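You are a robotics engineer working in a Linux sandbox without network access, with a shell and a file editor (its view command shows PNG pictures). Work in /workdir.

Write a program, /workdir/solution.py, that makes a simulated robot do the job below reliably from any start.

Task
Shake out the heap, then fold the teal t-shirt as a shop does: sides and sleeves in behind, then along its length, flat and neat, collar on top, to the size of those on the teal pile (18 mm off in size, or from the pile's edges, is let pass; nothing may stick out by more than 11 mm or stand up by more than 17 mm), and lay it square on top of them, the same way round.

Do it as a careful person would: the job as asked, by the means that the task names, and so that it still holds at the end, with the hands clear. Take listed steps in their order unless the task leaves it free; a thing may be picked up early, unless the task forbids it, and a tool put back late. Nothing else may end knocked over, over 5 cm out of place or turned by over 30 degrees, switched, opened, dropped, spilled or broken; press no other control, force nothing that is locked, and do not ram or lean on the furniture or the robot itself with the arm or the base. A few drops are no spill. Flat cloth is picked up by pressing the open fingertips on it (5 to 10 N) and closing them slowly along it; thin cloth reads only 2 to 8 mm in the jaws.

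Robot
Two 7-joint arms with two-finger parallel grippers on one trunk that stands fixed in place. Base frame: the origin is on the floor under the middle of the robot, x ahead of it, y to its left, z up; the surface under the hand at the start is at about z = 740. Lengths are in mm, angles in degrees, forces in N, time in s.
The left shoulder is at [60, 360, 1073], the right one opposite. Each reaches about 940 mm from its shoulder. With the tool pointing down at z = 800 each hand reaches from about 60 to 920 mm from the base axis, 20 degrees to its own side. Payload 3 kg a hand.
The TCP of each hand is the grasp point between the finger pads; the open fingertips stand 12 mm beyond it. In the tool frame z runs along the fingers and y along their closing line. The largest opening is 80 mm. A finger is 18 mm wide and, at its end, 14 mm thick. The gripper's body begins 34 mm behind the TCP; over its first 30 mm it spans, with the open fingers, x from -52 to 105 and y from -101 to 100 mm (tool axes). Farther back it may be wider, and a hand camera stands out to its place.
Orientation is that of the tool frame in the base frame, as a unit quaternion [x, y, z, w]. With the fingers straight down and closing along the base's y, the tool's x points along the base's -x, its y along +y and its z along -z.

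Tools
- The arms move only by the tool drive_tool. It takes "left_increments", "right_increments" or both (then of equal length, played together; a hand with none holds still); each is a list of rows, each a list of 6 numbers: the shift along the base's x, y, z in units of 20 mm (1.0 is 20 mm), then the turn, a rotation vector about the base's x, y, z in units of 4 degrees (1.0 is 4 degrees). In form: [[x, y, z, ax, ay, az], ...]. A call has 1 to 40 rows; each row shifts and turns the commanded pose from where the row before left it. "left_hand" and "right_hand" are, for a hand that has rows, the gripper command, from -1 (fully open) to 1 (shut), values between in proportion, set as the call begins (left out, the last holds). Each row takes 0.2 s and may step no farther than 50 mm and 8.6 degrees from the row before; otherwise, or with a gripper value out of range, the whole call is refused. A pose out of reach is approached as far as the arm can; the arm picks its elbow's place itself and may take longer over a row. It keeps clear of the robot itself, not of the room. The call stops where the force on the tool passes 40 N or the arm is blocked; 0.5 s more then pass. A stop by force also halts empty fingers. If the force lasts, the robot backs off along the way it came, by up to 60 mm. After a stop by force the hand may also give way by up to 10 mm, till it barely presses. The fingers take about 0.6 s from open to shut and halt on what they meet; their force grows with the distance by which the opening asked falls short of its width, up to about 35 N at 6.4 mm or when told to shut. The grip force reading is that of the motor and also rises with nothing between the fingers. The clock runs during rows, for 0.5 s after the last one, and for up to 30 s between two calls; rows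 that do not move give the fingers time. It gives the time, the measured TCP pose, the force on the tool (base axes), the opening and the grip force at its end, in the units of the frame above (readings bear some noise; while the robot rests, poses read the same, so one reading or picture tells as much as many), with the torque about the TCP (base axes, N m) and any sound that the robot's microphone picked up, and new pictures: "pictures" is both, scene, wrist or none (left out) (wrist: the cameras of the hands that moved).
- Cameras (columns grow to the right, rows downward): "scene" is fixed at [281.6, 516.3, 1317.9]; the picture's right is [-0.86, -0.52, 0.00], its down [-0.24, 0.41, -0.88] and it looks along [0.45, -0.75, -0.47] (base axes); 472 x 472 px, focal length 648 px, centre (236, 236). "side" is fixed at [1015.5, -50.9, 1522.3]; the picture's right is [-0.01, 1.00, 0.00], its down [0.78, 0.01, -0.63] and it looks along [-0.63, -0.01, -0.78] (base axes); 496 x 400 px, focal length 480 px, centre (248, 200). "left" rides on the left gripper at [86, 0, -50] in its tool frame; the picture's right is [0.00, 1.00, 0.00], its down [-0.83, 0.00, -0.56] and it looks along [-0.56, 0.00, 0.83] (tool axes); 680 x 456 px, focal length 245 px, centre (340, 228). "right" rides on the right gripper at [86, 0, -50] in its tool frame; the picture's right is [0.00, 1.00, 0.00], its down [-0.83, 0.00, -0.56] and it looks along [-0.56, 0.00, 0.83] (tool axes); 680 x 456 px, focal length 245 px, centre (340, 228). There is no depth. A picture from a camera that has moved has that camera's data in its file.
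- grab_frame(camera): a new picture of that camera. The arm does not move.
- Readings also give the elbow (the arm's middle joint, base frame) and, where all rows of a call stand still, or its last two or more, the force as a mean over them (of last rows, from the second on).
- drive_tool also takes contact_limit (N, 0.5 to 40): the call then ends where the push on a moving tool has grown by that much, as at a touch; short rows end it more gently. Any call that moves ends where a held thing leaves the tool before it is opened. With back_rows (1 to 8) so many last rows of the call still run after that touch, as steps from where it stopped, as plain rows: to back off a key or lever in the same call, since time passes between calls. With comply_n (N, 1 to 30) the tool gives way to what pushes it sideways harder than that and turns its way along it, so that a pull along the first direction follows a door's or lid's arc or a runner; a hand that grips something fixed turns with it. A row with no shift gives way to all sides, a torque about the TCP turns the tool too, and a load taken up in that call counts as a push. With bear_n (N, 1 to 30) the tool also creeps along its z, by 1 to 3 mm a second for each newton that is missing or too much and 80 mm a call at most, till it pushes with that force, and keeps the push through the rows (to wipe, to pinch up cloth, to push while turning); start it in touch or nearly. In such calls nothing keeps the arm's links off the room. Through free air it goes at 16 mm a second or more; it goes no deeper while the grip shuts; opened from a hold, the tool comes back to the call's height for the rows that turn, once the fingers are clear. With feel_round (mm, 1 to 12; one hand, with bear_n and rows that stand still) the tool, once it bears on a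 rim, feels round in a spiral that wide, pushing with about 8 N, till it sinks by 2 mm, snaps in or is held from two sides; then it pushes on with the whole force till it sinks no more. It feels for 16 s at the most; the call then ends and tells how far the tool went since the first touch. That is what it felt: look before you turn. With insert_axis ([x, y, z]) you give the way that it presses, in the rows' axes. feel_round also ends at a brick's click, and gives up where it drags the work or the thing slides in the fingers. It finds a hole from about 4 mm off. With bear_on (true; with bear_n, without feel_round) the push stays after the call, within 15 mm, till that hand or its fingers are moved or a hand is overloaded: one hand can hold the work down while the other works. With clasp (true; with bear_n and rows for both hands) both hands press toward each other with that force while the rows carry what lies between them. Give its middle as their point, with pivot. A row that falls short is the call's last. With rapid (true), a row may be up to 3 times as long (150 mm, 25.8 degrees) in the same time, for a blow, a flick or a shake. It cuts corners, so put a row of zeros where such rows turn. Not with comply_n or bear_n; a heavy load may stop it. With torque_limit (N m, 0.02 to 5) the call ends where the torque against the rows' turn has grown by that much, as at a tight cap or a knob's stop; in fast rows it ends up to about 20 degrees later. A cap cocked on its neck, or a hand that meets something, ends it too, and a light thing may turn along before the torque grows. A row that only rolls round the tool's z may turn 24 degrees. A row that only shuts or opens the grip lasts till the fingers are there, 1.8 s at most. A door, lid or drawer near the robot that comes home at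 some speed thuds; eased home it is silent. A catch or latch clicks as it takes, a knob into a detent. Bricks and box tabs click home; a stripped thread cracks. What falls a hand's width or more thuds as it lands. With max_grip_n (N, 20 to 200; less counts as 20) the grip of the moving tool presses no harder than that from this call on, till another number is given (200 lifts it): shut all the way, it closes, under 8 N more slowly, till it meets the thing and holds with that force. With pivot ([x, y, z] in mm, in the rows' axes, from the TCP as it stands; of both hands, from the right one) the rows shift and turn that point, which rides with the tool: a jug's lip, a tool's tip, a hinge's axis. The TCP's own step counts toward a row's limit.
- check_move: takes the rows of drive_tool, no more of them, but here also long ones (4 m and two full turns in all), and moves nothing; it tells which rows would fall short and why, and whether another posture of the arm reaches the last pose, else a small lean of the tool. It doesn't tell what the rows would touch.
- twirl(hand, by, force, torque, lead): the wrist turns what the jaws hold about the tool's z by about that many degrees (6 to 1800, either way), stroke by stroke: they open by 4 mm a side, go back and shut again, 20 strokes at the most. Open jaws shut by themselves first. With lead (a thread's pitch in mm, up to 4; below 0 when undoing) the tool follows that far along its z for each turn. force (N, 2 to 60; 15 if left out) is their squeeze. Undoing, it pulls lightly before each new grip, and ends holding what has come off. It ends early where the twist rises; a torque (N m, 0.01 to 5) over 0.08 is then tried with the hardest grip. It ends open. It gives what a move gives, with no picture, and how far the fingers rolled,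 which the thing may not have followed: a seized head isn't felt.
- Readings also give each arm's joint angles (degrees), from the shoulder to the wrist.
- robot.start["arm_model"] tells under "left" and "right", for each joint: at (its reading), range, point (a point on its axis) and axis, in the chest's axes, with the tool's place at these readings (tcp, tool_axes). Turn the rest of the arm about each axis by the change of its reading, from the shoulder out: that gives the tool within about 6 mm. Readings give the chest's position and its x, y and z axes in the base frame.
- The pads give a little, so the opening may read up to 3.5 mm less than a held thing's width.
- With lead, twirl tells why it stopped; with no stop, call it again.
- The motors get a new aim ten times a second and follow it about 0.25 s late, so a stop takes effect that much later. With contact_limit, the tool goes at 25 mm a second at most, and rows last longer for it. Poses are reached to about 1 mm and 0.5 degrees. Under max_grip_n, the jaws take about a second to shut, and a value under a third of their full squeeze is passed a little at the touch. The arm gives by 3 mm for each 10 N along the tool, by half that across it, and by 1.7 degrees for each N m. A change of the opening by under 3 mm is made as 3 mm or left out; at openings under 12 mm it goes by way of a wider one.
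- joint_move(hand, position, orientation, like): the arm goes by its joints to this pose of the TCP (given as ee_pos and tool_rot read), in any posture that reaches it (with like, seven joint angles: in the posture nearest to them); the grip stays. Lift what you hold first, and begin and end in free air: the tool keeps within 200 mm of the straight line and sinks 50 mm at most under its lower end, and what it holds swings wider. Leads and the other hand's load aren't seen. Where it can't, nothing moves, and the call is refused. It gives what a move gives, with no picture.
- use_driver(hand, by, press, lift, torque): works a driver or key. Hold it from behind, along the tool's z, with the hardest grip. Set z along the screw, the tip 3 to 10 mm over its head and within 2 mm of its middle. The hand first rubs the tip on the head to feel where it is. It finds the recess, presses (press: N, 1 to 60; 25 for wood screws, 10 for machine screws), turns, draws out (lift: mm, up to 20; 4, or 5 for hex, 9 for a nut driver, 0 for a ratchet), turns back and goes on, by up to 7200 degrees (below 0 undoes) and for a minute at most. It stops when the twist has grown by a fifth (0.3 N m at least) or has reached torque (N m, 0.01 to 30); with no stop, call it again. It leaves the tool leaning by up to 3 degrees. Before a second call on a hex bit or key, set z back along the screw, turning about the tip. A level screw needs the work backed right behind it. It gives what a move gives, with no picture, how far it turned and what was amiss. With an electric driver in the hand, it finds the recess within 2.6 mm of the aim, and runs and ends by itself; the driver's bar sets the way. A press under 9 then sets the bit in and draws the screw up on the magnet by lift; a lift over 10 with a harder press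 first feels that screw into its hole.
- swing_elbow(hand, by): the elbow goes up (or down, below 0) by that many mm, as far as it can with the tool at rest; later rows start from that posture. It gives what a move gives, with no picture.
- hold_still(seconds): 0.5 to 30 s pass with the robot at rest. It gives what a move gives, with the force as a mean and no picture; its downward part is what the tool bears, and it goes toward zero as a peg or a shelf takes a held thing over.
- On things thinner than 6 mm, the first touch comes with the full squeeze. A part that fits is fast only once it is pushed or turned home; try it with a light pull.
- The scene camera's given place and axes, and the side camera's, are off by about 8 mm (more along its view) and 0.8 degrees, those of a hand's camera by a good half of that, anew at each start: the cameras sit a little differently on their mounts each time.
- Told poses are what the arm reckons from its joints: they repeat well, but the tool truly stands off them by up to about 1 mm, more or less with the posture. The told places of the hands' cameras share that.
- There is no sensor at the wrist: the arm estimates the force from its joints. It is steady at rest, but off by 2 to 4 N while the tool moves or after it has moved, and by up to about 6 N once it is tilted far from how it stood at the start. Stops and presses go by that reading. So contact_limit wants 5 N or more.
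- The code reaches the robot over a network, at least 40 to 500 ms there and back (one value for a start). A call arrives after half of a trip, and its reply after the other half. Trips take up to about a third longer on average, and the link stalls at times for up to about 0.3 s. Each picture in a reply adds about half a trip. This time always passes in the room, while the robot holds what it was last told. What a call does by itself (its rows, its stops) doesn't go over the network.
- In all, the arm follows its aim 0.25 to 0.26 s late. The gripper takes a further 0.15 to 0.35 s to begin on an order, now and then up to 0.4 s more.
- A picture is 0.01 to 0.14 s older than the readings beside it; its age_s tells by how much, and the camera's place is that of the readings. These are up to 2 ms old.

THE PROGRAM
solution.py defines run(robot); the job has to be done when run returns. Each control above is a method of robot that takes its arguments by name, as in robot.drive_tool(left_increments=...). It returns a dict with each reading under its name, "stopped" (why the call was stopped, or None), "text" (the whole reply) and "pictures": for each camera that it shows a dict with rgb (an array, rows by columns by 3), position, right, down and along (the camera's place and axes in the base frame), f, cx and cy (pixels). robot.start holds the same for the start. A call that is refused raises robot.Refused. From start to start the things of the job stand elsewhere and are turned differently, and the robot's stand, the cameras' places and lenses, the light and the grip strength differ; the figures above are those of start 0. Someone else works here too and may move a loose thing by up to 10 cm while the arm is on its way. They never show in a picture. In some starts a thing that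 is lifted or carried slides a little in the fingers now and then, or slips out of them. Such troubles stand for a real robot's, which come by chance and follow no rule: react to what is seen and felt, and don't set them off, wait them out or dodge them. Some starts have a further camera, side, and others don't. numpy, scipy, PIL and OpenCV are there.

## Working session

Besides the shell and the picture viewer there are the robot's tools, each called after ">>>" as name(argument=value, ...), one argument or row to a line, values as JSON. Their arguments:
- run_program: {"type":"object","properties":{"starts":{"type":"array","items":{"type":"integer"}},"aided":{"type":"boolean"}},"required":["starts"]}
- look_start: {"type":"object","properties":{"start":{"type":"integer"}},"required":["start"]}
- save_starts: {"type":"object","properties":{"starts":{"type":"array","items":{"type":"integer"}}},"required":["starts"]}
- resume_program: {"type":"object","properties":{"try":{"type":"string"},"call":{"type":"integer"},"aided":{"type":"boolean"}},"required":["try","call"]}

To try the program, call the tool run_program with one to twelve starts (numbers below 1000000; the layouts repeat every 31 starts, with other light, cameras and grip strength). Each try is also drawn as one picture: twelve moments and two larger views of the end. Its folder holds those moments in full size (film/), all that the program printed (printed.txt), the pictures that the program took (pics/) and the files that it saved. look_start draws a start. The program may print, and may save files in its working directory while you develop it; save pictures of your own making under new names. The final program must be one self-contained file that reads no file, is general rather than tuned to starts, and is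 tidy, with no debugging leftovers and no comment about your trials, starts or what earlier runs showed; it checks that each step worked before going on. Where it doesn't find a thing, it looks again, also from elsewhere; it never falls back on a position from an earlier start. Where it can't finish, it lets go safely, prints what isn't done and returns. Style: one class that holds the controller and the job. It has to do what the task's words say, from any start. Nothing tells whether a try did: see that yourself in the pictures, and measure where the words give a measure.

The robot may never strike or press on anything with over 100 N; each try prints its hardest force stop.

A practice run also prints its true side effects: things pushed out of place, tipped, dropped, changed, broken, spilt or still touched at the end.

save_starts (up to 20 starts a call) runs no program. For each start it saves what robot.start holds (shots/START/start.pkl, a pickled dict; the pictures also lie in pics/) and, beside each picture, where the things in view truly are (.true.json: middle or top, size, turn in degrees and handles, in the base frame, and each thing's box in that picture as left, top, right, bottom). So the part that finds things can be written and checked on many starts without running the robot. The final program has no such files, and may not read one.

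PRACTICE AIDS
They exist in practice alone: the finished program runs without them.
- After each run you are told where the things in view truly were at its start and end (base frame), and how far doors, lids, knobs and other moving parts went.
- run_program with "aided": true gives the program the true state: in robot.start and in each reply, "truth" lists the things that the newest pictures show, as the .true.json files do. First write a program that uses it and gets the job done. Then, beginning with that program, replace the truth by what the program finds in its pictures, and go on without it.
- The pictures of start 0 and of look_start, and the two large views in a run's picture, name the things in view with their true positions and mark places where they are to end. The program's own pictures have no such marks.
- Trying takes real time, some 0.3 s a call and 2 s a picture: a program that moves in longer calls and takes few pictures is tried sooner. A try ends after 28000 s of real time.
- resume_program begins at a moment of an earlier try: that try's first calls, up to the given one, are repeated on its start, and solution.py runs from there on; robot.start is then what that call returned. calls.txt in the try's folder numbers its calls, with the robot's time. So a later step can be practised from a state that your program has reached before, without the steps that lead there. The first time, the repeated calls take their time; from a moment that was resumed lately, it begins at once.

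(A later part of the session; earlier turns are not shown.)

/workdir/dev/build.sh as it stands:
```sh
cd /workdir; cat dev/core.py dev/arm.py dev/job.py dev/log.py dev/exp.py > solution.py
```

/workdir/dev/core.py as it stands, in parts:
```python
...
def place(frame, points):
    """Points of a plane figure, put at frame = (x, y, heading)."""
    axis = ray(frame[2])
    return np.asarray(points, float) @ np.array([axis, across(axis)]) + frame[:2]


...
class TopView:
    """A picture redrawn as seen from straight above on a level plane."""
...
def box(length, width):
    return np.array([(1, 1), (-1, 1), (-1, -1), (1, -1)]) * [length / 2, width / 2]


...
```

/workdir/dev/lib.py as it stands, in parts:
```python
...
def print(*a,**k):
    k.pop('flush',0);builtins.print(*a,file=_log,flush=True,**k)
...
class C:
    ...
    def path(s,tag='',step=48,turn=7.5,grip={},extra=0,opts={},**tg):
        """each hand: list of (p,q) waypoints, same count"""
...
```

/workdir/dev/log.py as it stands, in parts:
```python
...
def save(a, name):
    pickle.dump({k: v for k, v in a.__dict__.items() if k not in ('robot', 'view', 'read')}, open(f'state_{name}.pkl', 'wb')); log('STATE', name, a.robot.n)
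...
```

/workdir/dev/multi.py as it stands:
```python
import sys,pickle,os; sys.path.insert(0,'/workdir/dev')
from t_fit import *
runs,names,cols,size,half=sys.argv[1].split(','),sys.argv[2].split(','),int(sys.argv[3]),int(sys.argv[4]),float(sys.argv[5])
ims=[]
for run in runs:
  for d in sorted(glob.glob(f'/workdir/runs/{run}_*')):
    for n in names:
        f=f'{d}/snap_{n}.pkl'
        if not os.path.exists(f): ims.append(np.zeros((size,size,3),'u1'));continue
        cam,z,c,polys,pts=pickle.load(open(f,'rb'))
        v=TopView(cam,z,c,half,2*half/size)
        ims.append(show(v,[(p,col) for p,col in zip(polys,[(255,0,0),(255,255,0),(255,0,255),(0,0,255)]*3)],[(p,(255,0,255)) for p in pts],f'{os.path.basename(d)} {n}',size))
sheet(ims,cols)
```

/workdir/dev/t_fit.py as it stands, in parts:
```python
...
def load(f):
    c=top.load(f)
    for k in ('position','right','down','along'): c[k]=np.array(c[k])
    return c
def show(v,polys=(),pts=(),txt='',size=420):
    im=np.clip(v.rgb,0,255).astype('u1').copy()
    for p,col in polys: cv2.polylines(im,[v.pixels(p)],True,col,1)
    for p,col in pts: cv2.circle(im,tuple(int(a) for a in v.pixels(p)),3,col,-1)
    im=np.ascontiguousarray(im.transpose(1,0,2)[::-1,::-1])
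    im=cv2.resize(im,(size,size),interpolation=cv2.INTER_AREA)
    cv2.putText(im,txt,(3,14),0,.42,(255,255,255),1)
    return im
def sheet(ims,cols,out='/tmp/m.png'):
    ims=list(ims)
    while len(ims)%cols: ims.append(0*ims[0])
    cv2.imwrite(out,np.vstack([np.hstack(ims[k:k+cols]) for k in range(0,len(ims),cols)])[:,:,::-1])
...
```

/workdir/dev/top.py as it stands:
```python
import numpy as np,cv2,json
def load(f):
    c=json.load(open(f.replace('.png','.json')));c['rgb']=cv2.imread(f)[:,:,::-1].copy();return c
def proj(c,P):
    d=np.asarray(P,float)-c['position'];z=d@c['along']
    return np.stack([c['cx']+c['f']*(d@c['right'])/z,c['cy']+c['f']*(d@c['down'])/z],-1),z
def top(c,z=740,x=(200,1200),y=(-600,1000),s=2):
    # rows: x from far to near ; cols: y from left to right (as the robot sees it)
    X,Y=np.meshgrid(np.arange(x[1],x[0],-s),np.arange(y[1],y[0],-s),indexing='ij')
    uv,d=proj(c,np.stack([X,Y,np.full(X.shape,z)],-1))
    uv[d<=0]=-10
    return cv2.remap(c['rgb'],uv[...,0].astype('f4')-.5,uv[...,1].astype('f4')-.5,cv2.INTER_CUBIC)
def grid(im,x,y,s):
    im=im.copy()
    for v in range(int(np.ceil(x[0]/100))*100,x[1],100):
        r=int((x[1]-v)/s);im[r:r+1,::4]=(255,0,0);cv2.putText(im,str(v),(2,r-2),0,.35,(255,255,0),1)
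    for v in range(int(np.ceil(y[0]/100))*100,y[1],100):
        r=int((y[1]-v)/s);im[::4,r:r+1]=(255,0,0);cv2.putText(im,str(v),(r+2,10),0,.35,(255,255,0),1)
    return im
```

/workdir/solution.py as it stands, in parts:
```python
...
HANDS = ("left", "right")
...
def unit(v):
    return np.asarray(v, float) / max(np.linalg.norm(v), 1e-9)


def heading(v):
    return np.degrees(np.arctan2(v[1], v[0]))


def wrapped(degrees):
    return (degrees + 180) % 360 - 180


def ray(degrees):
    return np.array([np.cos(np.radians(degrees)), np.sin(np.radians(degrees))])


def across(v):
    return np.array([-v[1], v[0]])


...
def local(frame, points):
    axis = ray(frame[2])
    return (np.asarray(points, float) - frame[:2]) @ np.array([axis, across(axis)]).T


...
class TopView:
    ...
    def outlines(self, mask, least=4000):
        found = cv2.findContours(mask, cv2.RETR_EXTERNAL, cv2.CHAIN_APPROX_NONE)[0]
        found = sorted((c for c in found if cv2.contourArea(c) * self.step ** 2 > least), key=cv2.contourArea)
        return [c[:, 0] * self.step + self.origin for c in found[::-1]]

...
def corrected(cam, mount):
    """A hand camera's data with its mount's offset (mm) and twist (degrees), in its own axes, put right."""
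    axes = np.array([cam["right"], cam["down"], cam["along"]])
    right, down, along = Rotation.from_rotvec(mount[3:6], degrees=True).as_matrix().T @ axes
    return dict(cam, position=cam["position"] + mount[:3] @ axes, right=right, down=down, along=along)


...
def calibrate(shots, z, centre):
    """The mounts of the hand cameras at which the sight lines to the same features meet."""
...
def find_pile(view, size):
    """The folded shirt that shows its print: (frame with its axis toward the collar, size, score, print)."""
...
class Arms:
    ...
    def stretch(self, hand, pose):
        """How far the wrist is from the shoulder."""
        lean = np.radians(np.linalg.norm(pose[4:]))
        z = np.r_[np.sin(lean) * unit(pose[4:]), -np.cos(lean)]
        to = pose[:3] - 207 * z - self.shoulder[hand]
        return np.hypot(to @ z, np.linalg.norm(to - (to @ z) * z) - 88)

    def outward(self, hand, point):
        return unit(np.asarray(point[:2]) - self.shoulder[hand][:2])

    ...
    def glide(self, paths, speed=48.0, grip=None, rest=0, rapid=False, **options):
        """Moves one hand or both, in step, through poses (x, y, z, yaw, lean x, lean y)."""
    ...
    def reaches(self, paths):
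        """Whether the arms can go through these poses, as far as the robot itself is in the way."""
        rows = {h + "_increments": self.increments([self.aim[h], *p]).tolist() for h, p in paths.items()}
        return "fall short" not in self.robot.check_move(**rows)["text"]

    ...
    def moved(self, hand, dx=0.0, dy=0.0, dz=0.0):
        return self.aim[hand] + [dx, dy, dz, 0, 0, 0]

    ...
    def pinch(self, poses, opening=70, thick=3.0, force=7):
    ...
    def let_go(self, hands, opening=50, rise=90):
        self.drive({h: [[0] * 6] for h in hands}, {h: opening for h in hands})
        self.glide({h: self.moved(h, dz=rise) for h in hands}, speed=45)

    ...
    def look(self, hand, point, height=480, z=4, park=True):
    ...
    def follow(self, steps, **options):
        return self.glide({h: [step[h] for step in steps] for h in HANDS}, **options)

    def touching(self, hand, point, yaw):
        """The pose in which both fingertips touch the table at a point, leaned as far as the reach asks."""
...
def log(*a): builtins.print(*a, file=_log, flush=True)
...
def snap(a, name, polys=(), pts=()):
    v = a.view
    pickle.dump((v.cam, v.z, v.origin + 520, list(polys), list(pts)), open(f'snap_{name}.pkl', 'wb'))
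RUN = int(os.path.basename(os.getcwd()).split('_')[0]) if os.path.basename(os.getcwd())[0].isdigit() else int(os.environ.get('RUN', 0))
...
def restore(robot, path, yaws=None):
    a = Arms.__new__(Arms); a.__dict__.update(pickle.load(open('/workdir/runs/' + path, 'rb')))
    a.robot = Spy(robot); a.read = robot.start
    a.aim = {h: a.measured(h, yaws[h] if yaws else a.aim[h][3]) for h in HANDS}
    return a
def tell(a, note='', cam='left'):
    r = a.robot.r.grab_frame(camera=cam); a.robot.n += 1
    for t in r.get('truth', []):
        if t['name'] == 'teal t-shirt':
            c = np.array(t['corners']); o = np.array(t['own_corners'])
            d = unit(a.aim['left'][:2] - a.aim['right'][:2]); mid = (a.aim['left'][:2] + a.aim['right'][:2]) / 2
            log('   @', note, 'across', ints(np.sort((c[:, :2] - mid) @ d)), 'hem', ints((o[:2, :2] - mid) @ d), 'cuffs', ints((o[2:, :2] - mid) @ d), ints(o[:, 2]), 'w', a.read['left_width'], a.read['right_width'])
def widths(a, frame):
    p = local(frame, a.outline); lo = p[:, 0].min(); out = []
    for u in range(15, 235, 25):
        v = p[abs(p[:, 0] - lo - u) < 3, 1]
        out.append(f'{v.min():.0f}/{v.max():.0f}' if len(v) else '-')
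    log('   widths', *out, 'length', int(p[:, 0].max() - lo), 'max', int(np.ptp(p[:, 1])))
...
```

View /tmp/m.png

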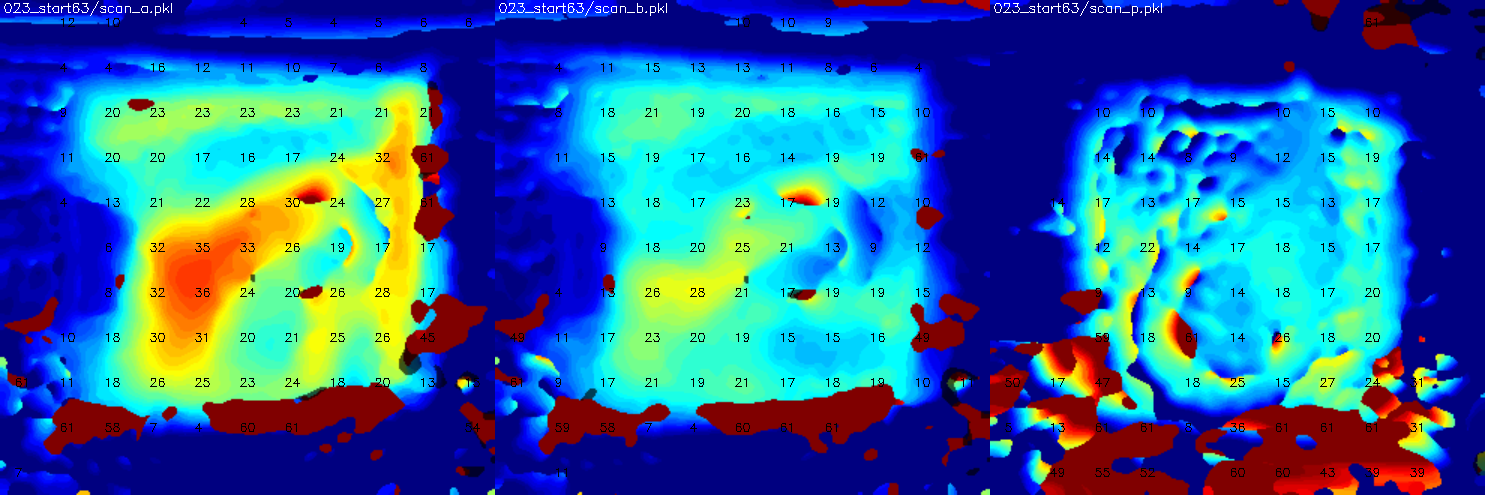

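```bash
cd /workdir; cat > /tmp/p.py <<'EOF'
import sys,pickle,os; sys.path.insert(0,'/workdir/dev')
from t_fit import *
cams,c,z0=pickle.load(open('/workdir/runs/023_start63/scan_p.pkl','rb'))
ims=[]
for cam in cams[2:]:
    v=TopView(cam,z0+14,c,170,340/700)
    ims.append(show(v,[(place(np.r_[476,-321,0],box(244,215)),(255,0,0))],[],'pile',700))
sheet(ims,2)
EOF
python3 /tmp/p.py; ls shots | head -30; python3 - <<'EOF'
import json,glob
print(open(glob.glob('/workdir/shots/0/pics/*side*.true.json')[0]).read()[:2500])
EOF
```

```text
0
1
10
11
12
13
14
15
16
17
18
19
2
3
4
5
6
7
8
9
{"time_s": 0.0, "things": [{"name": "teal t-shirt", "centre": [666.0, 7.0, 770.0], "corners": [[588.0, 115.0, 755.0], [641.0, -96.0, 753.0], [773.0, -46.0, 746.0], [681.0, 106.0, 749.0]], "top_z": 828.0, "own_corners": [[593.0, 38.0, 742.0], [651.0, -20.0, 745.0], [642.0, -76.0, 741.0], [625.0, 103.0, 741.0]], "lies_open": 0.18, "neck": [761.0, -32.0, 749.0], "box": [222, 271, 353, 391]}, {"name": "folded teal t-shirt", "centre": [652.0, -269.0, 771.0], "size": [215.0, 244.0, 21.0], "yaw": -82.0, "tilt": 0, "foot_top_z": [761.0, 781.0], "box": [57, 252, 190, 384]}, {"name": "folded teal t-shirt", "centre": [664.0, -259.0, 750.0], "size": [215.0, 244.0, 21.0], "yaw": -85.0, "tilt": 0, "foot_top_z": [738.0, 762.0], "box": [66, 262, 192, 391]}]}
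```

View /tmp/m.png

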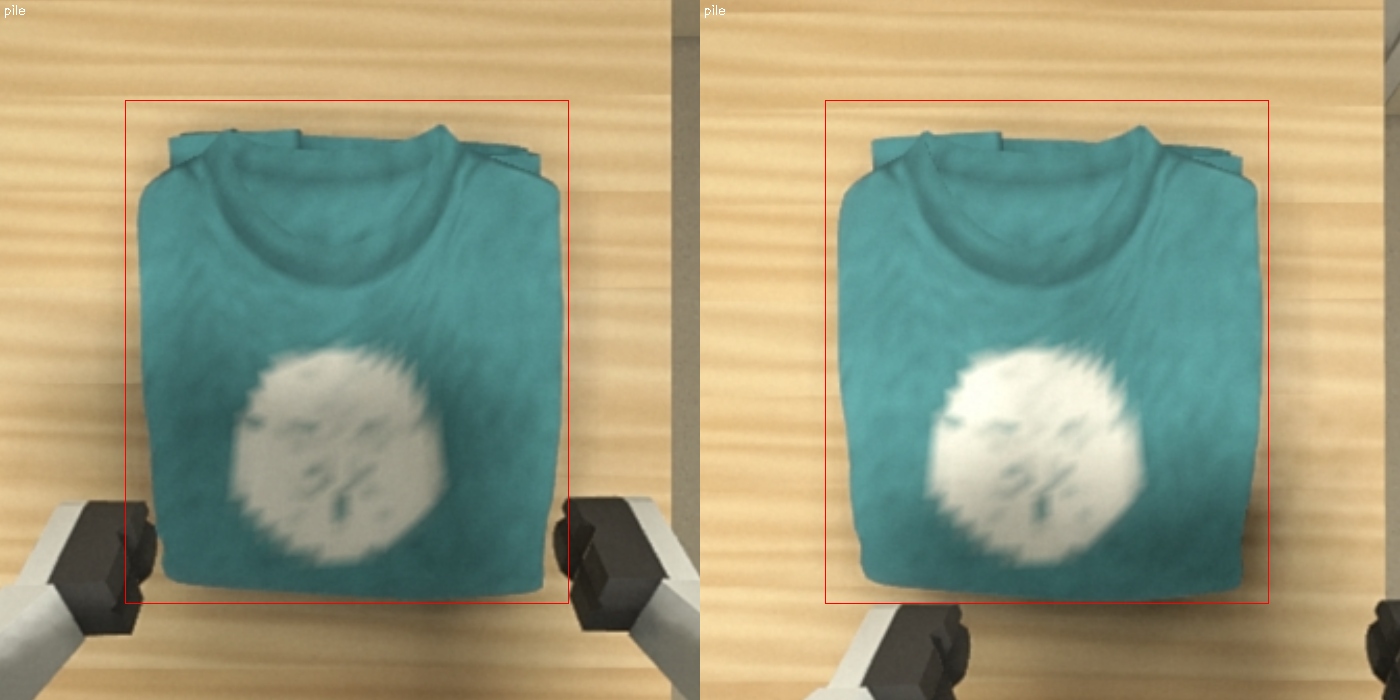

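```bash
cd /workdir; cat > dev/exp.py <<'EOF'
def leaned(point, z, yaw, lean):
    """The leaned pose whose fingers still lie in the upright plane that they have at that yaw."""
    tilt = Rotation.from_rotvec([lean[1], -lean[0], 0], degrees=True)
    ridge = tilt.inv().apply(np.cross(np.r_[across(ray(yaw)), 0], tilt.apply([0, 0, 1])))
    return np.r_[point, z, yaw + wrapped(heading(ridge) - yaw), lean]

def pair(self, frame, half, z, roll=0, pitch=0, room=195):
    points = dict(zip(HANDS, place(frame, [(0, half), (0, -half)])))
    lean = np.array([pitch, -roll], float)
    out = local(np.r_[0, 0, frame[2]], self.outward('left', points['left']))
    while np.linalg.norm(lean) < 70 and self.stretch('left', np.r_[points['left'], z, 0, place(np.r_[0, 0, frame[2]], lean)]) > 711:
        lean += 0.5 * unit(75 * out - lean)
    leans = dict(zip(HANDS, place(np.r_[0, 0, frame[2]], [lean, lean * [1, -1]])))
    aside = across(self.outward('right', points['right']))
    lack = max(room - (points['left'] - points['right'] - 3.5 * (leans['left'] - leans['right'])) @ aside, 0) / 3.5
    leans['left'] -= min(lack, 28) * aside
    leans['right'] += max(lack - 28, 0) * aside
    return {h: leaned(points[h], z, frame[2] + turn, leans[h]) for h, turn in zip(HANDS, (-90, 90))}

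def run(robot):
    a = restore(robot, '014_start94/state_4.pkl', {'left': 0, 'right': 180})
    pts = {h: a.aim[h][:2].copy() for h in HANDS}
    mid = (pts['left'] + pts['right']) / 2
    half = np.linalg.norm(pts['left'] - pts['right']) / 2
    f0 = np.r_[mid, heading(pts['left'] - pts['right']) - 90]; f0[2] = wrapped(f0[2])
    log('pile', a.pile, a.pile_size, f0, half)
    top = a.table_z + 41
    def on(u): return np.r_[place(a.pile, (u, 0)), a.pile[2]]
    wait = np.r_[place(a.pile, (-60, 260)), a.pile[2]]
    way = unit(np.array([600, 0]) - mid)
    f1 = f0 + np.r_[60 * way, -8]
    steps = [pair(a, f0, half, 800), pair(a, (f0 + f1) / 2, half - 18, 920, 12), pair(a, f1, half - 22, 1030, 15)]
    steps += [pair(a, f1 + (wait - f1) * p, half - 28, top + 275, 15) for p in (0.33, 0.66, 1)]
    log(a.reaches({h: [s[h] for s in steps] for h in HANDS}))
    a.follow(steps, speed=32, rest=1, pictures='both'); tell(a, 'wait')
    a.follow([pair(a, on(122), half - 30, top + 275, 15)], speed=32, rest=3, pictures='both'); tell(a, 'hover')
    a.follow([pair(a, on(122), half - 30, top + 250, 15), pair(a, on(122 - 140), half - 30, top + 112, 15), pair(a, on(122 - 215), half - 30, top + 48, 15), pair(a, on(122 - 222), half, top + 36, 0)], speed=(42, 42, 30, 14))
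    a.let_go(HANDS, 50, 80)
    def see(name):
        v = a.look('right', a.pile[:2] + [50, 0], 420, z=52)
        a.outline = v.outlines(v.teal)[0]
        widths(a, a.pile); snap(a, name, [place(a.pile, box(*a.pile_size))])
    see('5')
    for u, v in ((-90, 45), (-90, -45), (-20, 45), (-20, -45), (50, 45), (50, -45)):
        p = place(a.pile, (u, v))
        a.glide({'right': [np.r_[p, top + 70, 90, 0, 0], np.r_[p, top + 45, 90, 0, 0], np.r_[p, top + 20, 90, 0, 0]]}, speed=(48, 45, 14), grip={'right': 50}, rest=1)
        a.glide({'right': np.r_[p, top + 70, 90, 0, 0]}, speed=35)
    see('6')
EOF
sh dev/build.sh; python3 -c "import ast;ast.parse(open('solution.py').read())"
```

```text
(no output)
```

>>> resume_program(
  try="013_start63",
  call=58,
  aided=true,
)

```text
start 63: the program ran to its end; ended at 196 s after 22 calls; force stops 0; side effects: none; picture: runs/024_start63/film.png
truly, at the start (base frame, mm): teal t-shirt middle [431.0, -31.0, 770.0], its own corners (two of the hem, then the upper outer ends) [[354.0, -8.0, 742.0], [419.0, -59.0, 745.0], [416.0, -116.0, 741.0], [379.0, 60.0, 741.0]], the middle of its top edge [529.0, -60.0, 749.0], 18% lying open; folded teal t-shirt middle [476.0, -321.0, 771.0], turned -90.0 degrees; folded teal t-shirt middle [485.0, -317.0, 750.0], turned -92.0 degrees
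truly, at the end (base frame, mm): teal t-shirt middle [467.0, -317.0, 793.0], its own corners (two of the hem, then the upper outer ends) [[580.0, -259.0, 790.0], [566.0, -370.0, 790.0], [515.0, -295.0, 793.0], [532.0, -327.0, 794.0]], the middle of its top edge [593.0, -316.0, 782.0], 30% lying open; folded teal t-shirt middle [476.0, -321.0, 771.0], turned -90.0 degrees; folded teal t-shirt middle [485.0, -317.0, 750.0], turned -92.0 degrees
```

```bash
cd /workdir; cut -c1-200 runs/024_*/log.txt ; python3 dev/multi.py 024 5,6 2 600 190; ls runs/024_*/pics/*.png
```

```text
pile [ 477.2365128  -322.12521328   -1.42904984] [228.16176171 203.31548292] [448.1        262.15        88.51418435] 90.63047224857655
#1 reaches/_run_code check_move every row is in reach
True
#2 follow r22 t=153.5 (5.6/38) l:[425, 2, 1056] F[0, 0, 0] w4.2 r:[422, -123, 1056] F[-1, 4, 0] w6.1
      C [379, -128, 859] [458, -151, 856] [500, 20, 866] [384, 26, 829] [82, 176]
      T [421, 1, 817] [418, -107, 827] [440, -45, 895] [416, -72, 875] n [453, -59, 822] 0.09 1066.0 
   @ wait across [-89, -67, 82, 86] hem [60, -46] cuffs [16, -11] [817, 827, 895, 876] w 4.2 6.1
#4 follow r13 t=157.7 (4.2/20) l:[600, -264, 1056] F[1, -1, -2] w4.2 r:[598, -386, 1056] F[0, 2, 0] w6.1
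      C [559, -383, 858] [641, -407, 856] [679, -242, 869] [570, -235, 827] [85, 169]
      T [600, -266, 817] [599, -363, 827] [623, -309, 895] [599, -334, 874] n [641, -321, 823] 0.09 1066.0 
   @ hover across [-81, -60, 84, 85] hem [60, -38] cuffs [17, -9] [817, 827, 894, 874] w 4.2 6.1
#6 follow r13 t=161.8 (4.1/21) l:[378, -229, 818] F[1, -2, -1] w4.2 r:[376, -409, 817] F[0, 1, 1] w6.1
#7 let_go/_run_code r1 t=163.6 (1.8/11) l:[378, -229, 817] F[2, -3, -2] w49.6 r:[376, -409, 817] F[0, 1, 0] w50.2
#8 let_go r2 t=166.0 (2.4/8) l:[380, -228, 897] F[1, -1, -2] w49.6 r:[377, -409, 898] F[-1, 0, 0] w50.2
#9 look/see r8 t=169.1 (3.1/3) l:[469, 400, 1020] F[1, -1, -3] w79.5 r:[454, -321, 1073] F[0, 1, 0] w80.0
      C [365, -219, 797] [356, -414, 803] [573, -425, 791] [569, -202, 791] [195, 217]
      T [577, -258, 792] [564, -367, 800] [514, -294, 797] [532, -326, 796] n [590, -315, 783] 0.29 819.0 
   widths -103/101 -102/103 -102/105 -101/109 -102/114 -103/118 -104/120 -103/119 -103/118 length 248 max 224
#10 _run_code r16 t=174.0 (4.9/8) r:[390, -274, 802] F[1, 1, 4] w49.9
#11 _run_code r2 t=176.6 (2.6/8) r:[390, -274, 851] F[0, 1, -1] w49.9
#12 _run_code r6 t=179.5 (2.9/6) r:[388, -365, 802] F[-1, 3, 3] w49.9
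#13 _run_code r2 t=180.7 (1.2/7) r:[387, -365, 851] F[0, 3, -1] w49.9
#14 _run_code r7 t=182.9 (2.2/6) r:[460, -277, 803] F[-1, 3, 5] w49.9
#15 _run_code r2 t=184.1 (1.2/6) r:[459, -277, 851] F[-1, 0, -1] w49.9
#16 _run_code r6 t=186.1 (2.0/6) r:[458, -367, 803] F[-1, 2, 3] w50.1
#17 _run_code r2 t=187.3 (1.2/7) r:[457, -366, 852] F[1, 3, 0] w49.9
#18 _run_code r7 t=189.5 (2.2/6) r:[530, -278, 802] F[-1, 4, 4] w49.9
#19 _run_code r2 t=190.7 (1.2/9) r:[530, -278, 851] F[0, 1, -1] w49.9
#20 _run_code r6 t=192.7 (2.0/12) r:[527, -369, 803] F[-1, 2, 6] w49.9
#21 _run_code r2 t=193.8 (1.1/7) r:[527, -368, 851] F[-1, 1, -2] w49.9
#22 look/see r5 t=195.8 (2.0/2) l:[469, 400, 1020] F[-1, -2, -2] w79.5 r:[454, -322, 1072] F[1, 2, 0] w80.0
      C [362, -217, 793] [355, -415, 787] [575, -429, 790] [570, -205, 789] [198, 220]
      T [580, -259, 790] [566, -370, 790] [515, -295, 793] [532, -327, 794] n [593, -316, 782] 0.3 817.0 
   widths -100/103 -101/105 -102/104 -101/109 -102/113 -103/118 -105/120 -105/119 -106/117 length 252 max 225
runs/024_start63/pics/082_left.png
runs/024_start63/pics/082_right.png
runs/024_start63/pics/082_scene.png
runs/024_start63/pics/083_left.png
runs/024_start63/pics/084_left.png
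runs/024_start63/pics/084_right.png
runs/024_start63/pics/084_scene.png
runs/024_start63/pics/085_left.png
runs/024_start63/pics/089_left.png
runs/024_start63/pics/089_right.png
runs/024_start63/pics/105_left.png
runs/024_start63/pics/105_right.png
```

View /tmp/m.png

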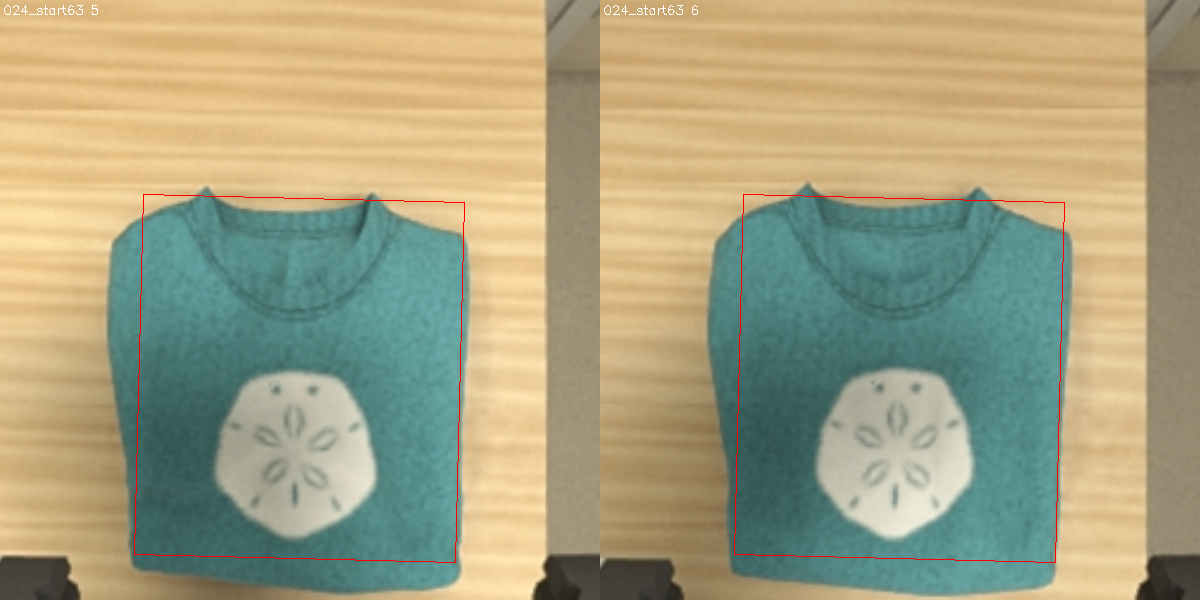

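```bash
cd /workdir; python3 - <<'EOF'
from PIL import Image
d='runs/024_start63/pics/'
ims=[Image.open(d+n) for n in ('082_left.png','082_right.png','084_left.png','084_right.png')]
W=Image.new('RGB',(1360,912))
for i,m in enumerate(ims): W.paste(m,(680*(i%2),456*(i//2)))
W.save('/tmp/m.png')
EOF
sed -n 38,62p runs/013_start63/calls.txt | cut -c1-150; grep -n "STATE\|#4[0-9]\|#5[0-9]" runs/013_start63/log.txt | cut -c1-160; ls runs/013_start63
```

```text
38 91.6 s drive_tool
39 96.0 s drive_tool
40 97.4 s drive_tool
41 100.0 s drive_tool
42 103.7 s drive_tool
43 106.9 s drive_tool
44 108.0 s drive_tool
45 113.8 s drive_tool
46 116.4 s drive_tool
47 119.0 s drive_tool
48 124.8 s drive_tool
49 126.0 s drive_tool
50 128.4 s drive_tool
51 131.7 s drive_tool
52 132.9 s drive_tool
53 135.4 s drive_tool
54 136.8 s drive_tool
55 140.0 s drive_tool
56 141.2 s drive_tool
57 146.9 s drive_tool
58 147.9 s drive_tool
59 152.1 s drive_tool
60 154.1 s drive_tool
61 155.3 s drive_tool
62 158.0 s drive_tool
59:#40 let_go/fold_near r1 t=97.4 (1.4/9) l:[353, 460, 761] F[0, -1, 0] w33.8 r:[353, 40, 761] F[1, 3, 0] w34.4
60:#41 let_go/fold_near r2 t=100.0 (2.6/15) l:[354, 460, 830] F[0, 0, -1] w33.8 r:[354, 40, 831] F[0, 2, -2] w34.4
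61:#42 look/see_shirt r6 t=103.7 (3.7/4) l:[365, 265, 1120] F[0, -1, -2] w80.0 r:[469, -401, 1019] F[0, 3, -2] w80.0
65:#43 pinch/fold_far r9 t=106.9 (3.2/2) l:[549, 464, 778] F[2, -1, -2] w44.0 r:[544, 38, 778] F[0, 2, 0] w44.0
66:#44 pinch/fold_far r2 t=108.0 (1.1/3) l:[550, 464, 755] F[0, -3, 0] w44.0 r:[546, 37, 756] F[-1, 1, 1] w44.0
67:#45 pinch/fold_far r1 t=113.8 (5.8/40) l:[551, 464, 755] F[-1, -1, 7] w4.5 r:[546, 38, 755] F[-2, 2, 7] w3.5
68:#46 lay/fold_far r9 t=116.4 (2.6/21) l:[370, 474, 928] F[0, -3, 0] w4.3 r:[365, 29, 926] F[0, 3, -1] w3.5
69:#47 lay/fold_far r9 t=119.0 (2.6/21) l:[536, 464, 762] F[-1, 0, 0] w4.5 r:[531, 38, 762] F[-3, 0, 1] w3.5
70:#48 let_go/fold_far r1 t=124.8 (5.8/40) l:[536, 464, 762] F[-1, 0, -1] w34.2 r:[531, 37, 761] F[-2, 1, 0] w33.6
71:#49 let_go/fold_far r2 t=126.0 (1.2/7) l:[536, 463, 831] F[0, 0, -2] w34.2 r:[531, 37, 831] F[1, 2, 1] w33.6
72:#50 look/see_shirt r6 t=128.4 (2.4/3) l:[366, 265, 1101] F[3, 0, -3] w79.5 r:[469, -400, 1019] F[0, 2, 0] w79.8
76:#51 pinch/pinch_across r11 t=131.7 (3.3/2) l:[358, 263, 784] F[0, -1, -1] w51.5
77:#52 pinch/pinch_across r2 t=132.9 (1.2/4) l:[358, 264, 761] F[0, 0, -2] w51.5
78:#53 pinch/pinch_across r1 t=135.4 (2.5/17) l:[359, 264, 757] F[1, 1, 6] w4.6
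79:#54 pinch_across/fold_length r3 t=136.8 (1.4/10) l:[358, 264, 789] F[1, 1, -3] w4.5
80:#55 pinch/pinch_across r11 t=140.0 (3.2/24) r:[538, 260, 784] F[-1, 2, -1] w51.8
81:#56 pinch/pinch_across r2 t=141.2 (1.2/8) r:[539, 260, 761] F[0, 0, 0] w51.8
82:#57 pinch/pinch_across r1 t=146.9 (5.7/47) r:[539, 260, 757] F[0, 2, 6] w6.4
83:#58 pinch_across/fold_length r1 t=147.9 (1.0/7) r:[539, 260, 772] F[0, 2, 0] w6.2
84:#59 follow/fold_length r17 t=152.1 (4.2/42) l:[351, -45, 790] F[2, -1, -2] w4.5 r:[532, -50, 789] F[0, 4, -2] w6.2
calls.txt
film
film.png
log.txt
pics
printed.txt
snap_1.pkl
snap_2.pkl
snap_3.pkl
snap_4.pkl
snap_5.pkl
snap_6.pkl
solution.py
```

View /tmp/m.png

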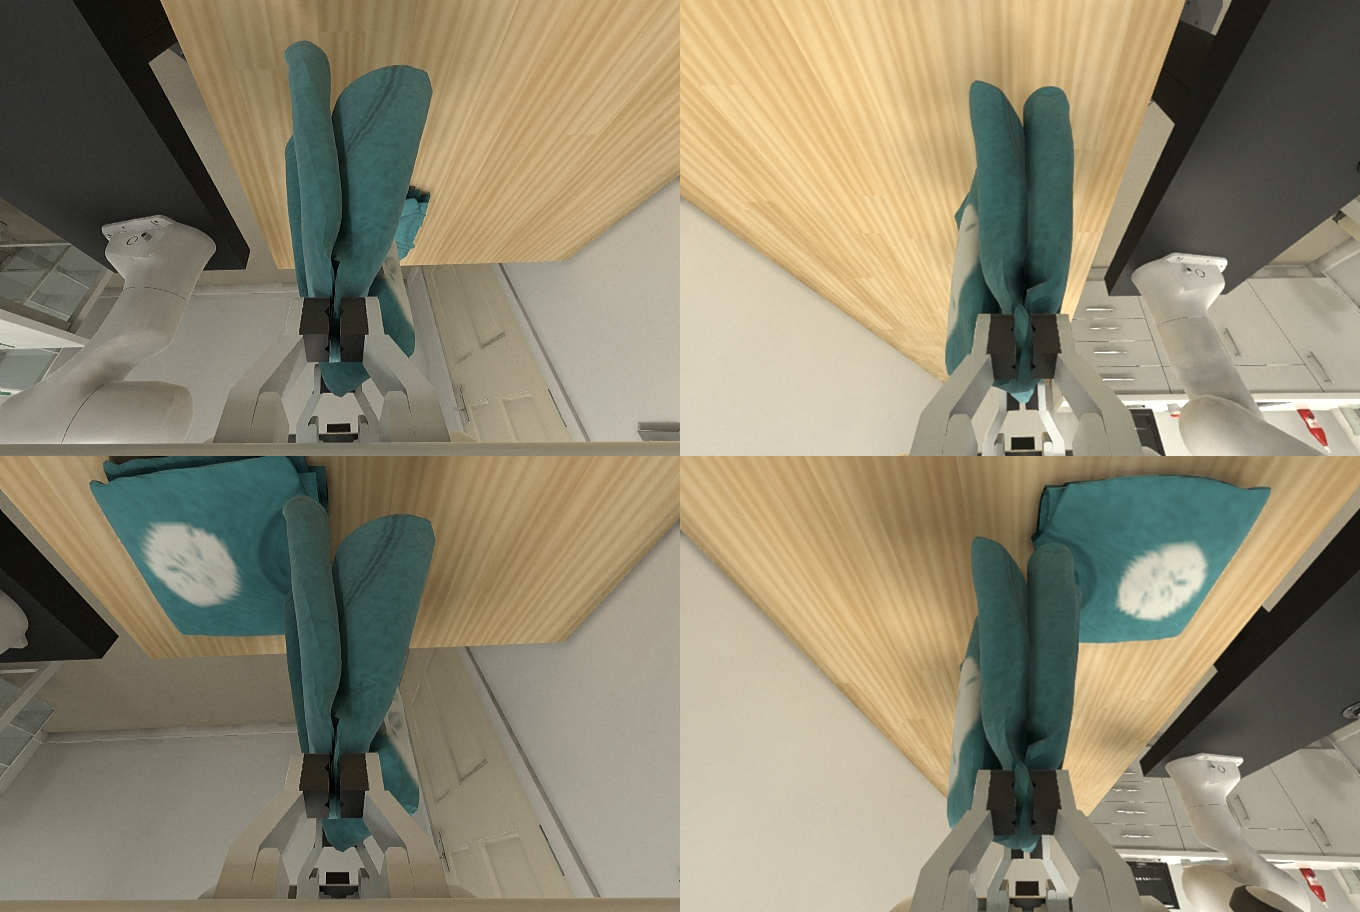

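```bash
cd /workdir; ls runs/013_start63/pics | head -30; cat runs/013_start63/pics/001_left.json | head -30; cat dev/t_fit.py | head -30; sed -n 72,76p runs/013_start63/log.txt; cat dev/exp_full.py
```

```text
000_left.json
000_left.png
000_right.json
000_right.png
000_scene.json
000_scene.png
000_side.json
000_side.png
001_left.json
001_left.png
001_right.json
001_right.png
002_left.json
002_left.png
002_right.json
002_right.png
003_left.json
003_left.png
003_right.json
003_right.png
005_left.json
005_left.png
005_right.json
005_right.png
006_left.json
006_left.png
006_right.json
006_right.png
016_right.json
016_right.png
{"position": [487.0, 252.2, 1267.7], "right": [0.0043, 1.0, -0.0016], "down": [0.9256, -0.0034, 0.3786], "along": [0.3786, -0.0031, -0.9256], "f": 245.1, "cx": 340.0, "cy": 228.0, "age_s": 0.092}import sys,glob,time; sys.path.insert(0,'/workdir/dev')
from core import *
import top
def load(f):
    c=top.load(f)
    for k in ('position','right','down','along'): c[k]=np.array(c[k])
    return c
def show(v,polys=(),pts=(),txt='',size=420):
    im=np.clip(v.rgb,0,255).astype('u1').copy()
    for p,col in polys: cv2.polylines(im,[v.pixels(p)],True,col,1)
    for p,col in pts: cv2.circle(im,tuple(int(a) for a in v.pixels(p)),3,col,-1)
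    im=np.ascontiguousarray(im.transpose(1,0,2)[::-1,::-1])
    im=cv2.resize(im,(size,size),interpolation=cv2.INTER_AREA)
    cv2.putText(im,txt,(3,14),0,.42,(255,255,255),1)
    return im
def sheet(ims,cols,out='/tmp/m.png'):
    ims=list(ims)
    while len(ims)%cols: ims.append(0*ims[0])
    cv2.imwrite(out,np.vstack([np.hstack(ims[k:k+cols]) for k in range(0,len(ims),cols)])[:,:,::-1])
if __name__=='__main__':
    ims=[]
    for i in (1, 32, 63, 15, 46, 77, 12, 43):
        t=time.time()
        v=TopView(load(sorted(glob.glob(f'runs/005_start{i}/pics/*left.png'))[-1]),744,(650,200),380)
        o=v.outlines(v.teal)[0]
        f,miss=match(SHIRT,o)
        ims.append(show(v,[(place(f,SHIRT),(255,0,0)),(o,(255,255,0))],txt=f'{i} {np.mean(miss<10):.2f} {[int(a) for a,_ in v.prints()]} {time.time()-t:.2f}s',size=380))
    sheet(ims,4)
#50 look/see_shirt r6 t=128.4 (2.4/3) l:[366, 265, 1101] F[3, 0, -3] w79.5 r:[469, -400, 1019] F[0, 2, 0] w79.8
      C [349, 479, 758] [339, 24, 748] [540, 20, 754] [552, 480, 756] [455, 201]
      T [389, 22, 742] [487, 29, 742] [423, 401, 745] [465, 382, 741] n [444, 492, 742] 0.54 767.0 
fit 0.9335347432024169 [452.63678214 500.28084024 268.96782103]
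#51 pinch/pinch_across r11 t=131.7 (3.3/2) l:[358, 263, 784] F[0, -1, -1] w51.5
def snap(a, name, polys=(), pts=()):
    v = a.view
    pickle.dump((v.cam, v.z, v.origin + 520, list(polys), list(pts)), open(f'snap_{name}.pkl', 'wb'))
def run(robot):
    a = Arms(Spy(robot)); k = START // 31
    a.LEAN = (20, 20, 0)[k % 3]; a.TENSION = (10, 26, 18)[k % 3]
    m = a.survey(); a.plan(); log('pile', a.pile, a.pile_size, 'edge', a.edge, 'work', a.work)
    a.diagonal(m)
    q = a.see_shirt(point=a.at(a.depth, a.hem_side + 280), park=False); log('fit', q, a.frame, a.face_up); snap(a, '1', [place(a.frame, SHIRT)])
    if q < 0.3: return
    a.spread(1)
    q = a.see_shirt(); log('fit', q, a.frame, a.face_up); snap(a, '2', [place(a.frame, SHIRT)], [a.spot((46, -102))[0], a.spot((464, -102))[0]])
    if q < 0.35: return
    c = 102
    a.fold_near(c)
    mid = place(a.strip, (240, 0))
    q = a.see_shirt(pattern(c), mid, 470); log('fit', q, a.frame); snap(a, '3', [place(a.frame, a.shape)])
    a.fold_far(c, 2 * c)
    q = a.see_shirt(pattern(c, c), mid, 450); log('fit', q, a.frame); snap(a, '4', [place(a.frame, a.shape)])
    if START % 31 in (1, 4):
        a.fold_length(c, np.r_[place(a.pile, (-115, 0)), a.pile[2]], a.pile_z)
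    else:
        goal = np.r_[place(a.strip, (300, -90)), a.edge[2]]
        a.fold_length(c, goal, a.table_z)
        q = a.see_packet(np.r_[place(goal, (115, 0)), goal[2]]); log('packet', q, a.packet, a.packet_size); snap(a, '5', [place(a.packet, box(*a.packet_size))])
        a.transfer()
    a.look('right', a.pile[:2], 380, z=50); snap(a, '6', [place(a.pile, box(*a.pile_size))])
```

```bash
cd /workdir; cat > /tmp/st.py <<'EOF'
import sys,pickle; sys.path.insert(0,'/workdir/dev')
from t_fit import *
d='/workdir/runs/013_start63/'
shots=[(h,load(d+f'pics/{n}_{h}.png')) for n in ('001','002','003','005') for h in HANDS]
m=calibrate(shots,740,(650,-50)); print(m)
s=pickle.load(open('/workdir/runs/014_start94/state_4.pkl','rb')); s['mount']=m
cam,z,c,polys,pts=pickle.load(open(d+'snap_4.pkl','rb'))
v=TopView(cam,z,c); s['outline']=[o for o in v.outlines(v.teal) if o[:,1].mean()>0][0]
s['frame']=np.array([452.63678214,500.28084024,268.96782103])
p=find_pile(TopView(corrected(shots[-1][1],m['right']),770,(650,-200)),(225,200)); print(p); s['pile'],s['pile_size']=p[:2]
pickle.dump(s,open(d+'state_4.pkl','wb')); print(s.keys())
EOF
python3 /tmp/st.py
cp dev/exp.py dev/exp_024.py
cat > dev/exp.py <<'EOF'
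def run(robot):
    a = restore(robot, '013_start63/state_4.pkl', {'left': -180, 'right': 130})
    p = local(a.frame, a.outline)
    V = [[(12, 52, 7), (22, 52, 7), (12, 72, 7), (5, 52, 7), (12, 52, 10), (22, 72, 10), (12, 36, 7), (34, 60, 10)]][RUN - 25]
    k = 0
    for side in (-1, 1):
        for u in (115, 215, 315, 415):
            inset, opening, force = V[k]; k += 1
            v = p[abs(p[:, 0] - u) < 20, 1]
            pt = place(a.frame, (u, side * ((side * v).max() - inset)))
            a.pinch({'left': a.touching('left', pt, 0 if side < 0 else -180)}, opening, 8, force)
            w0 = a.read['left_width']
            a.glide({'left': a.moved('left', dz=35)}, speed=25, rest=1, pictures='wrist')
            log('PINCH', side, u, inset, opening, force, w0, a.read['left_width'])
            a.glide({'left': a.moved('left', dz=-25)}, speed=25)
            a.let_go(['left'], opening, 100)
    a.look('left', place(a.frame, (240, 0)), 450); snap(a, '5')
EOF
sh dev/build.sh; python3 -c "import ast;ast.parse(open('solution.py').read())"
```

```text
{'left': array([ 2.32238597,  3.20326063, -0.04318609, -0.19070472, -0.10662807,
        0.35805656]), 'right': array([-1.20343605, -2.74967207,  0.02798149,  0.16922238,  0.27927659,
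        0.44958991])}
(array([ 477.21252659, -321.02088386,   -1.87857981]), array([227.38221503, 201.84929705]), 0.9791417275779914, array([ 429.50304646, -316.3907083 ]))
dict_keys(['shoulder', 'aim', 'mount', 'table_z', 'pile_z', 'pile', 'pile_size', 'edge', 'top', 'bottom', 's', 'near', 'right_end', 'depth', 'far', 'work', 'strip', 'outline', 'shape', 'frame', 'miss', 'face_up'])
```

>>> resume_program(
  try="013_start63",
  call=50,
  aided=true,
)

```text
start 63: the program ran to its end; ended at 238 s after 57 calls; force stops 0; side effects: none; picture: runs/025_start63/film.png
truly, at the start (base frame, mm): teal t-shirt middle [431.0, -31.0, 770.0], its own corners (two of the hem, then the upper outer ends) [[354.0, -8.0, 742.0], [419.0, -59.0, 745.0], [416.0, -116.0, 741.0], [379.0, 60.0, 741.0]], the middle of its top edge [529.0, -60.0, 749.0], 18% lying open; folded teal t-shirt middle [476.0, -321.0, 771.0], turned -90.0 degrees; folded teal t-shirt middle [485.0, -317.0, 750.0], turned -92.0 degrees
truly, at the end (base frame, mm): teal t-shirt middle [446.0, 289.0, 748.0], its own corners (two of the hem, then the upper outer ends) [[372.0, 80.0, 742.0], [528.0, 57.0, 742.0], [419.0, 399.0, 745.0], [461.0, 380.0, 741.0]], the middle of its top edge [453.0, 485.0, 742.0], 51% lying open; folded teal t-shirt middle [476.0, -321.0, 771.0], turned -90.0 degrees; folded teal t-shirt middle [485.0, -317.0, 750.0], turned -92.0 degrees
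```

```bash
cd /workdir; grep -E "PINCH|!" runs/025_*/log.txt | cut -c1-200; python3 - <<'EOF'
from PIL import Image
import glob
fs=sorted(glob.glob('runs/025_start63/pics/*left.png'))
print(fs)
W=Image.new('RGB',(1400,700))
for i,f in enumerate(fs[-9:-1]): W.paste(Image.open(f).crop((220,170,460,410)).resize((350,350)),(350*(i%4),350*(i//4)))
W.save('/tmp/m.png')
EOF
```

```text
PINCH -1 115 12 52 7 7.8 3.5
PINCH -1 215 22 52 7 6.1 4.2
PINCH -1 315 12 72 7 7.0 7.0
PINCH -1 415 5 52 7 2.2 2.2
PINCH 1 115 12 52 10 5.3 5.1
PINCH 1 215 22 72 10 7.0 6.9
PINCH 1 315 12 36 7 3.5 3.5
PINCH 1 415 34 60 10 3.7 3.7
['runs/025_start63/pics/069_left.png', 'runs/025_start63/pics/075_left.png', 'runs/025_start63/pics/083_left.png', 'runs/025_start63/pics/092_left.png', 'runs/025_start63/pics/100_left.png', 'runs/025_start63/pics/108_left.png', 'runs/025_start63/pics/116_left.png', 'runs/025_start63/pics/124_left.png', 'runs/025_start63/pics/132_left.png', 'runs/025_start63/pics/136_left.png']
```

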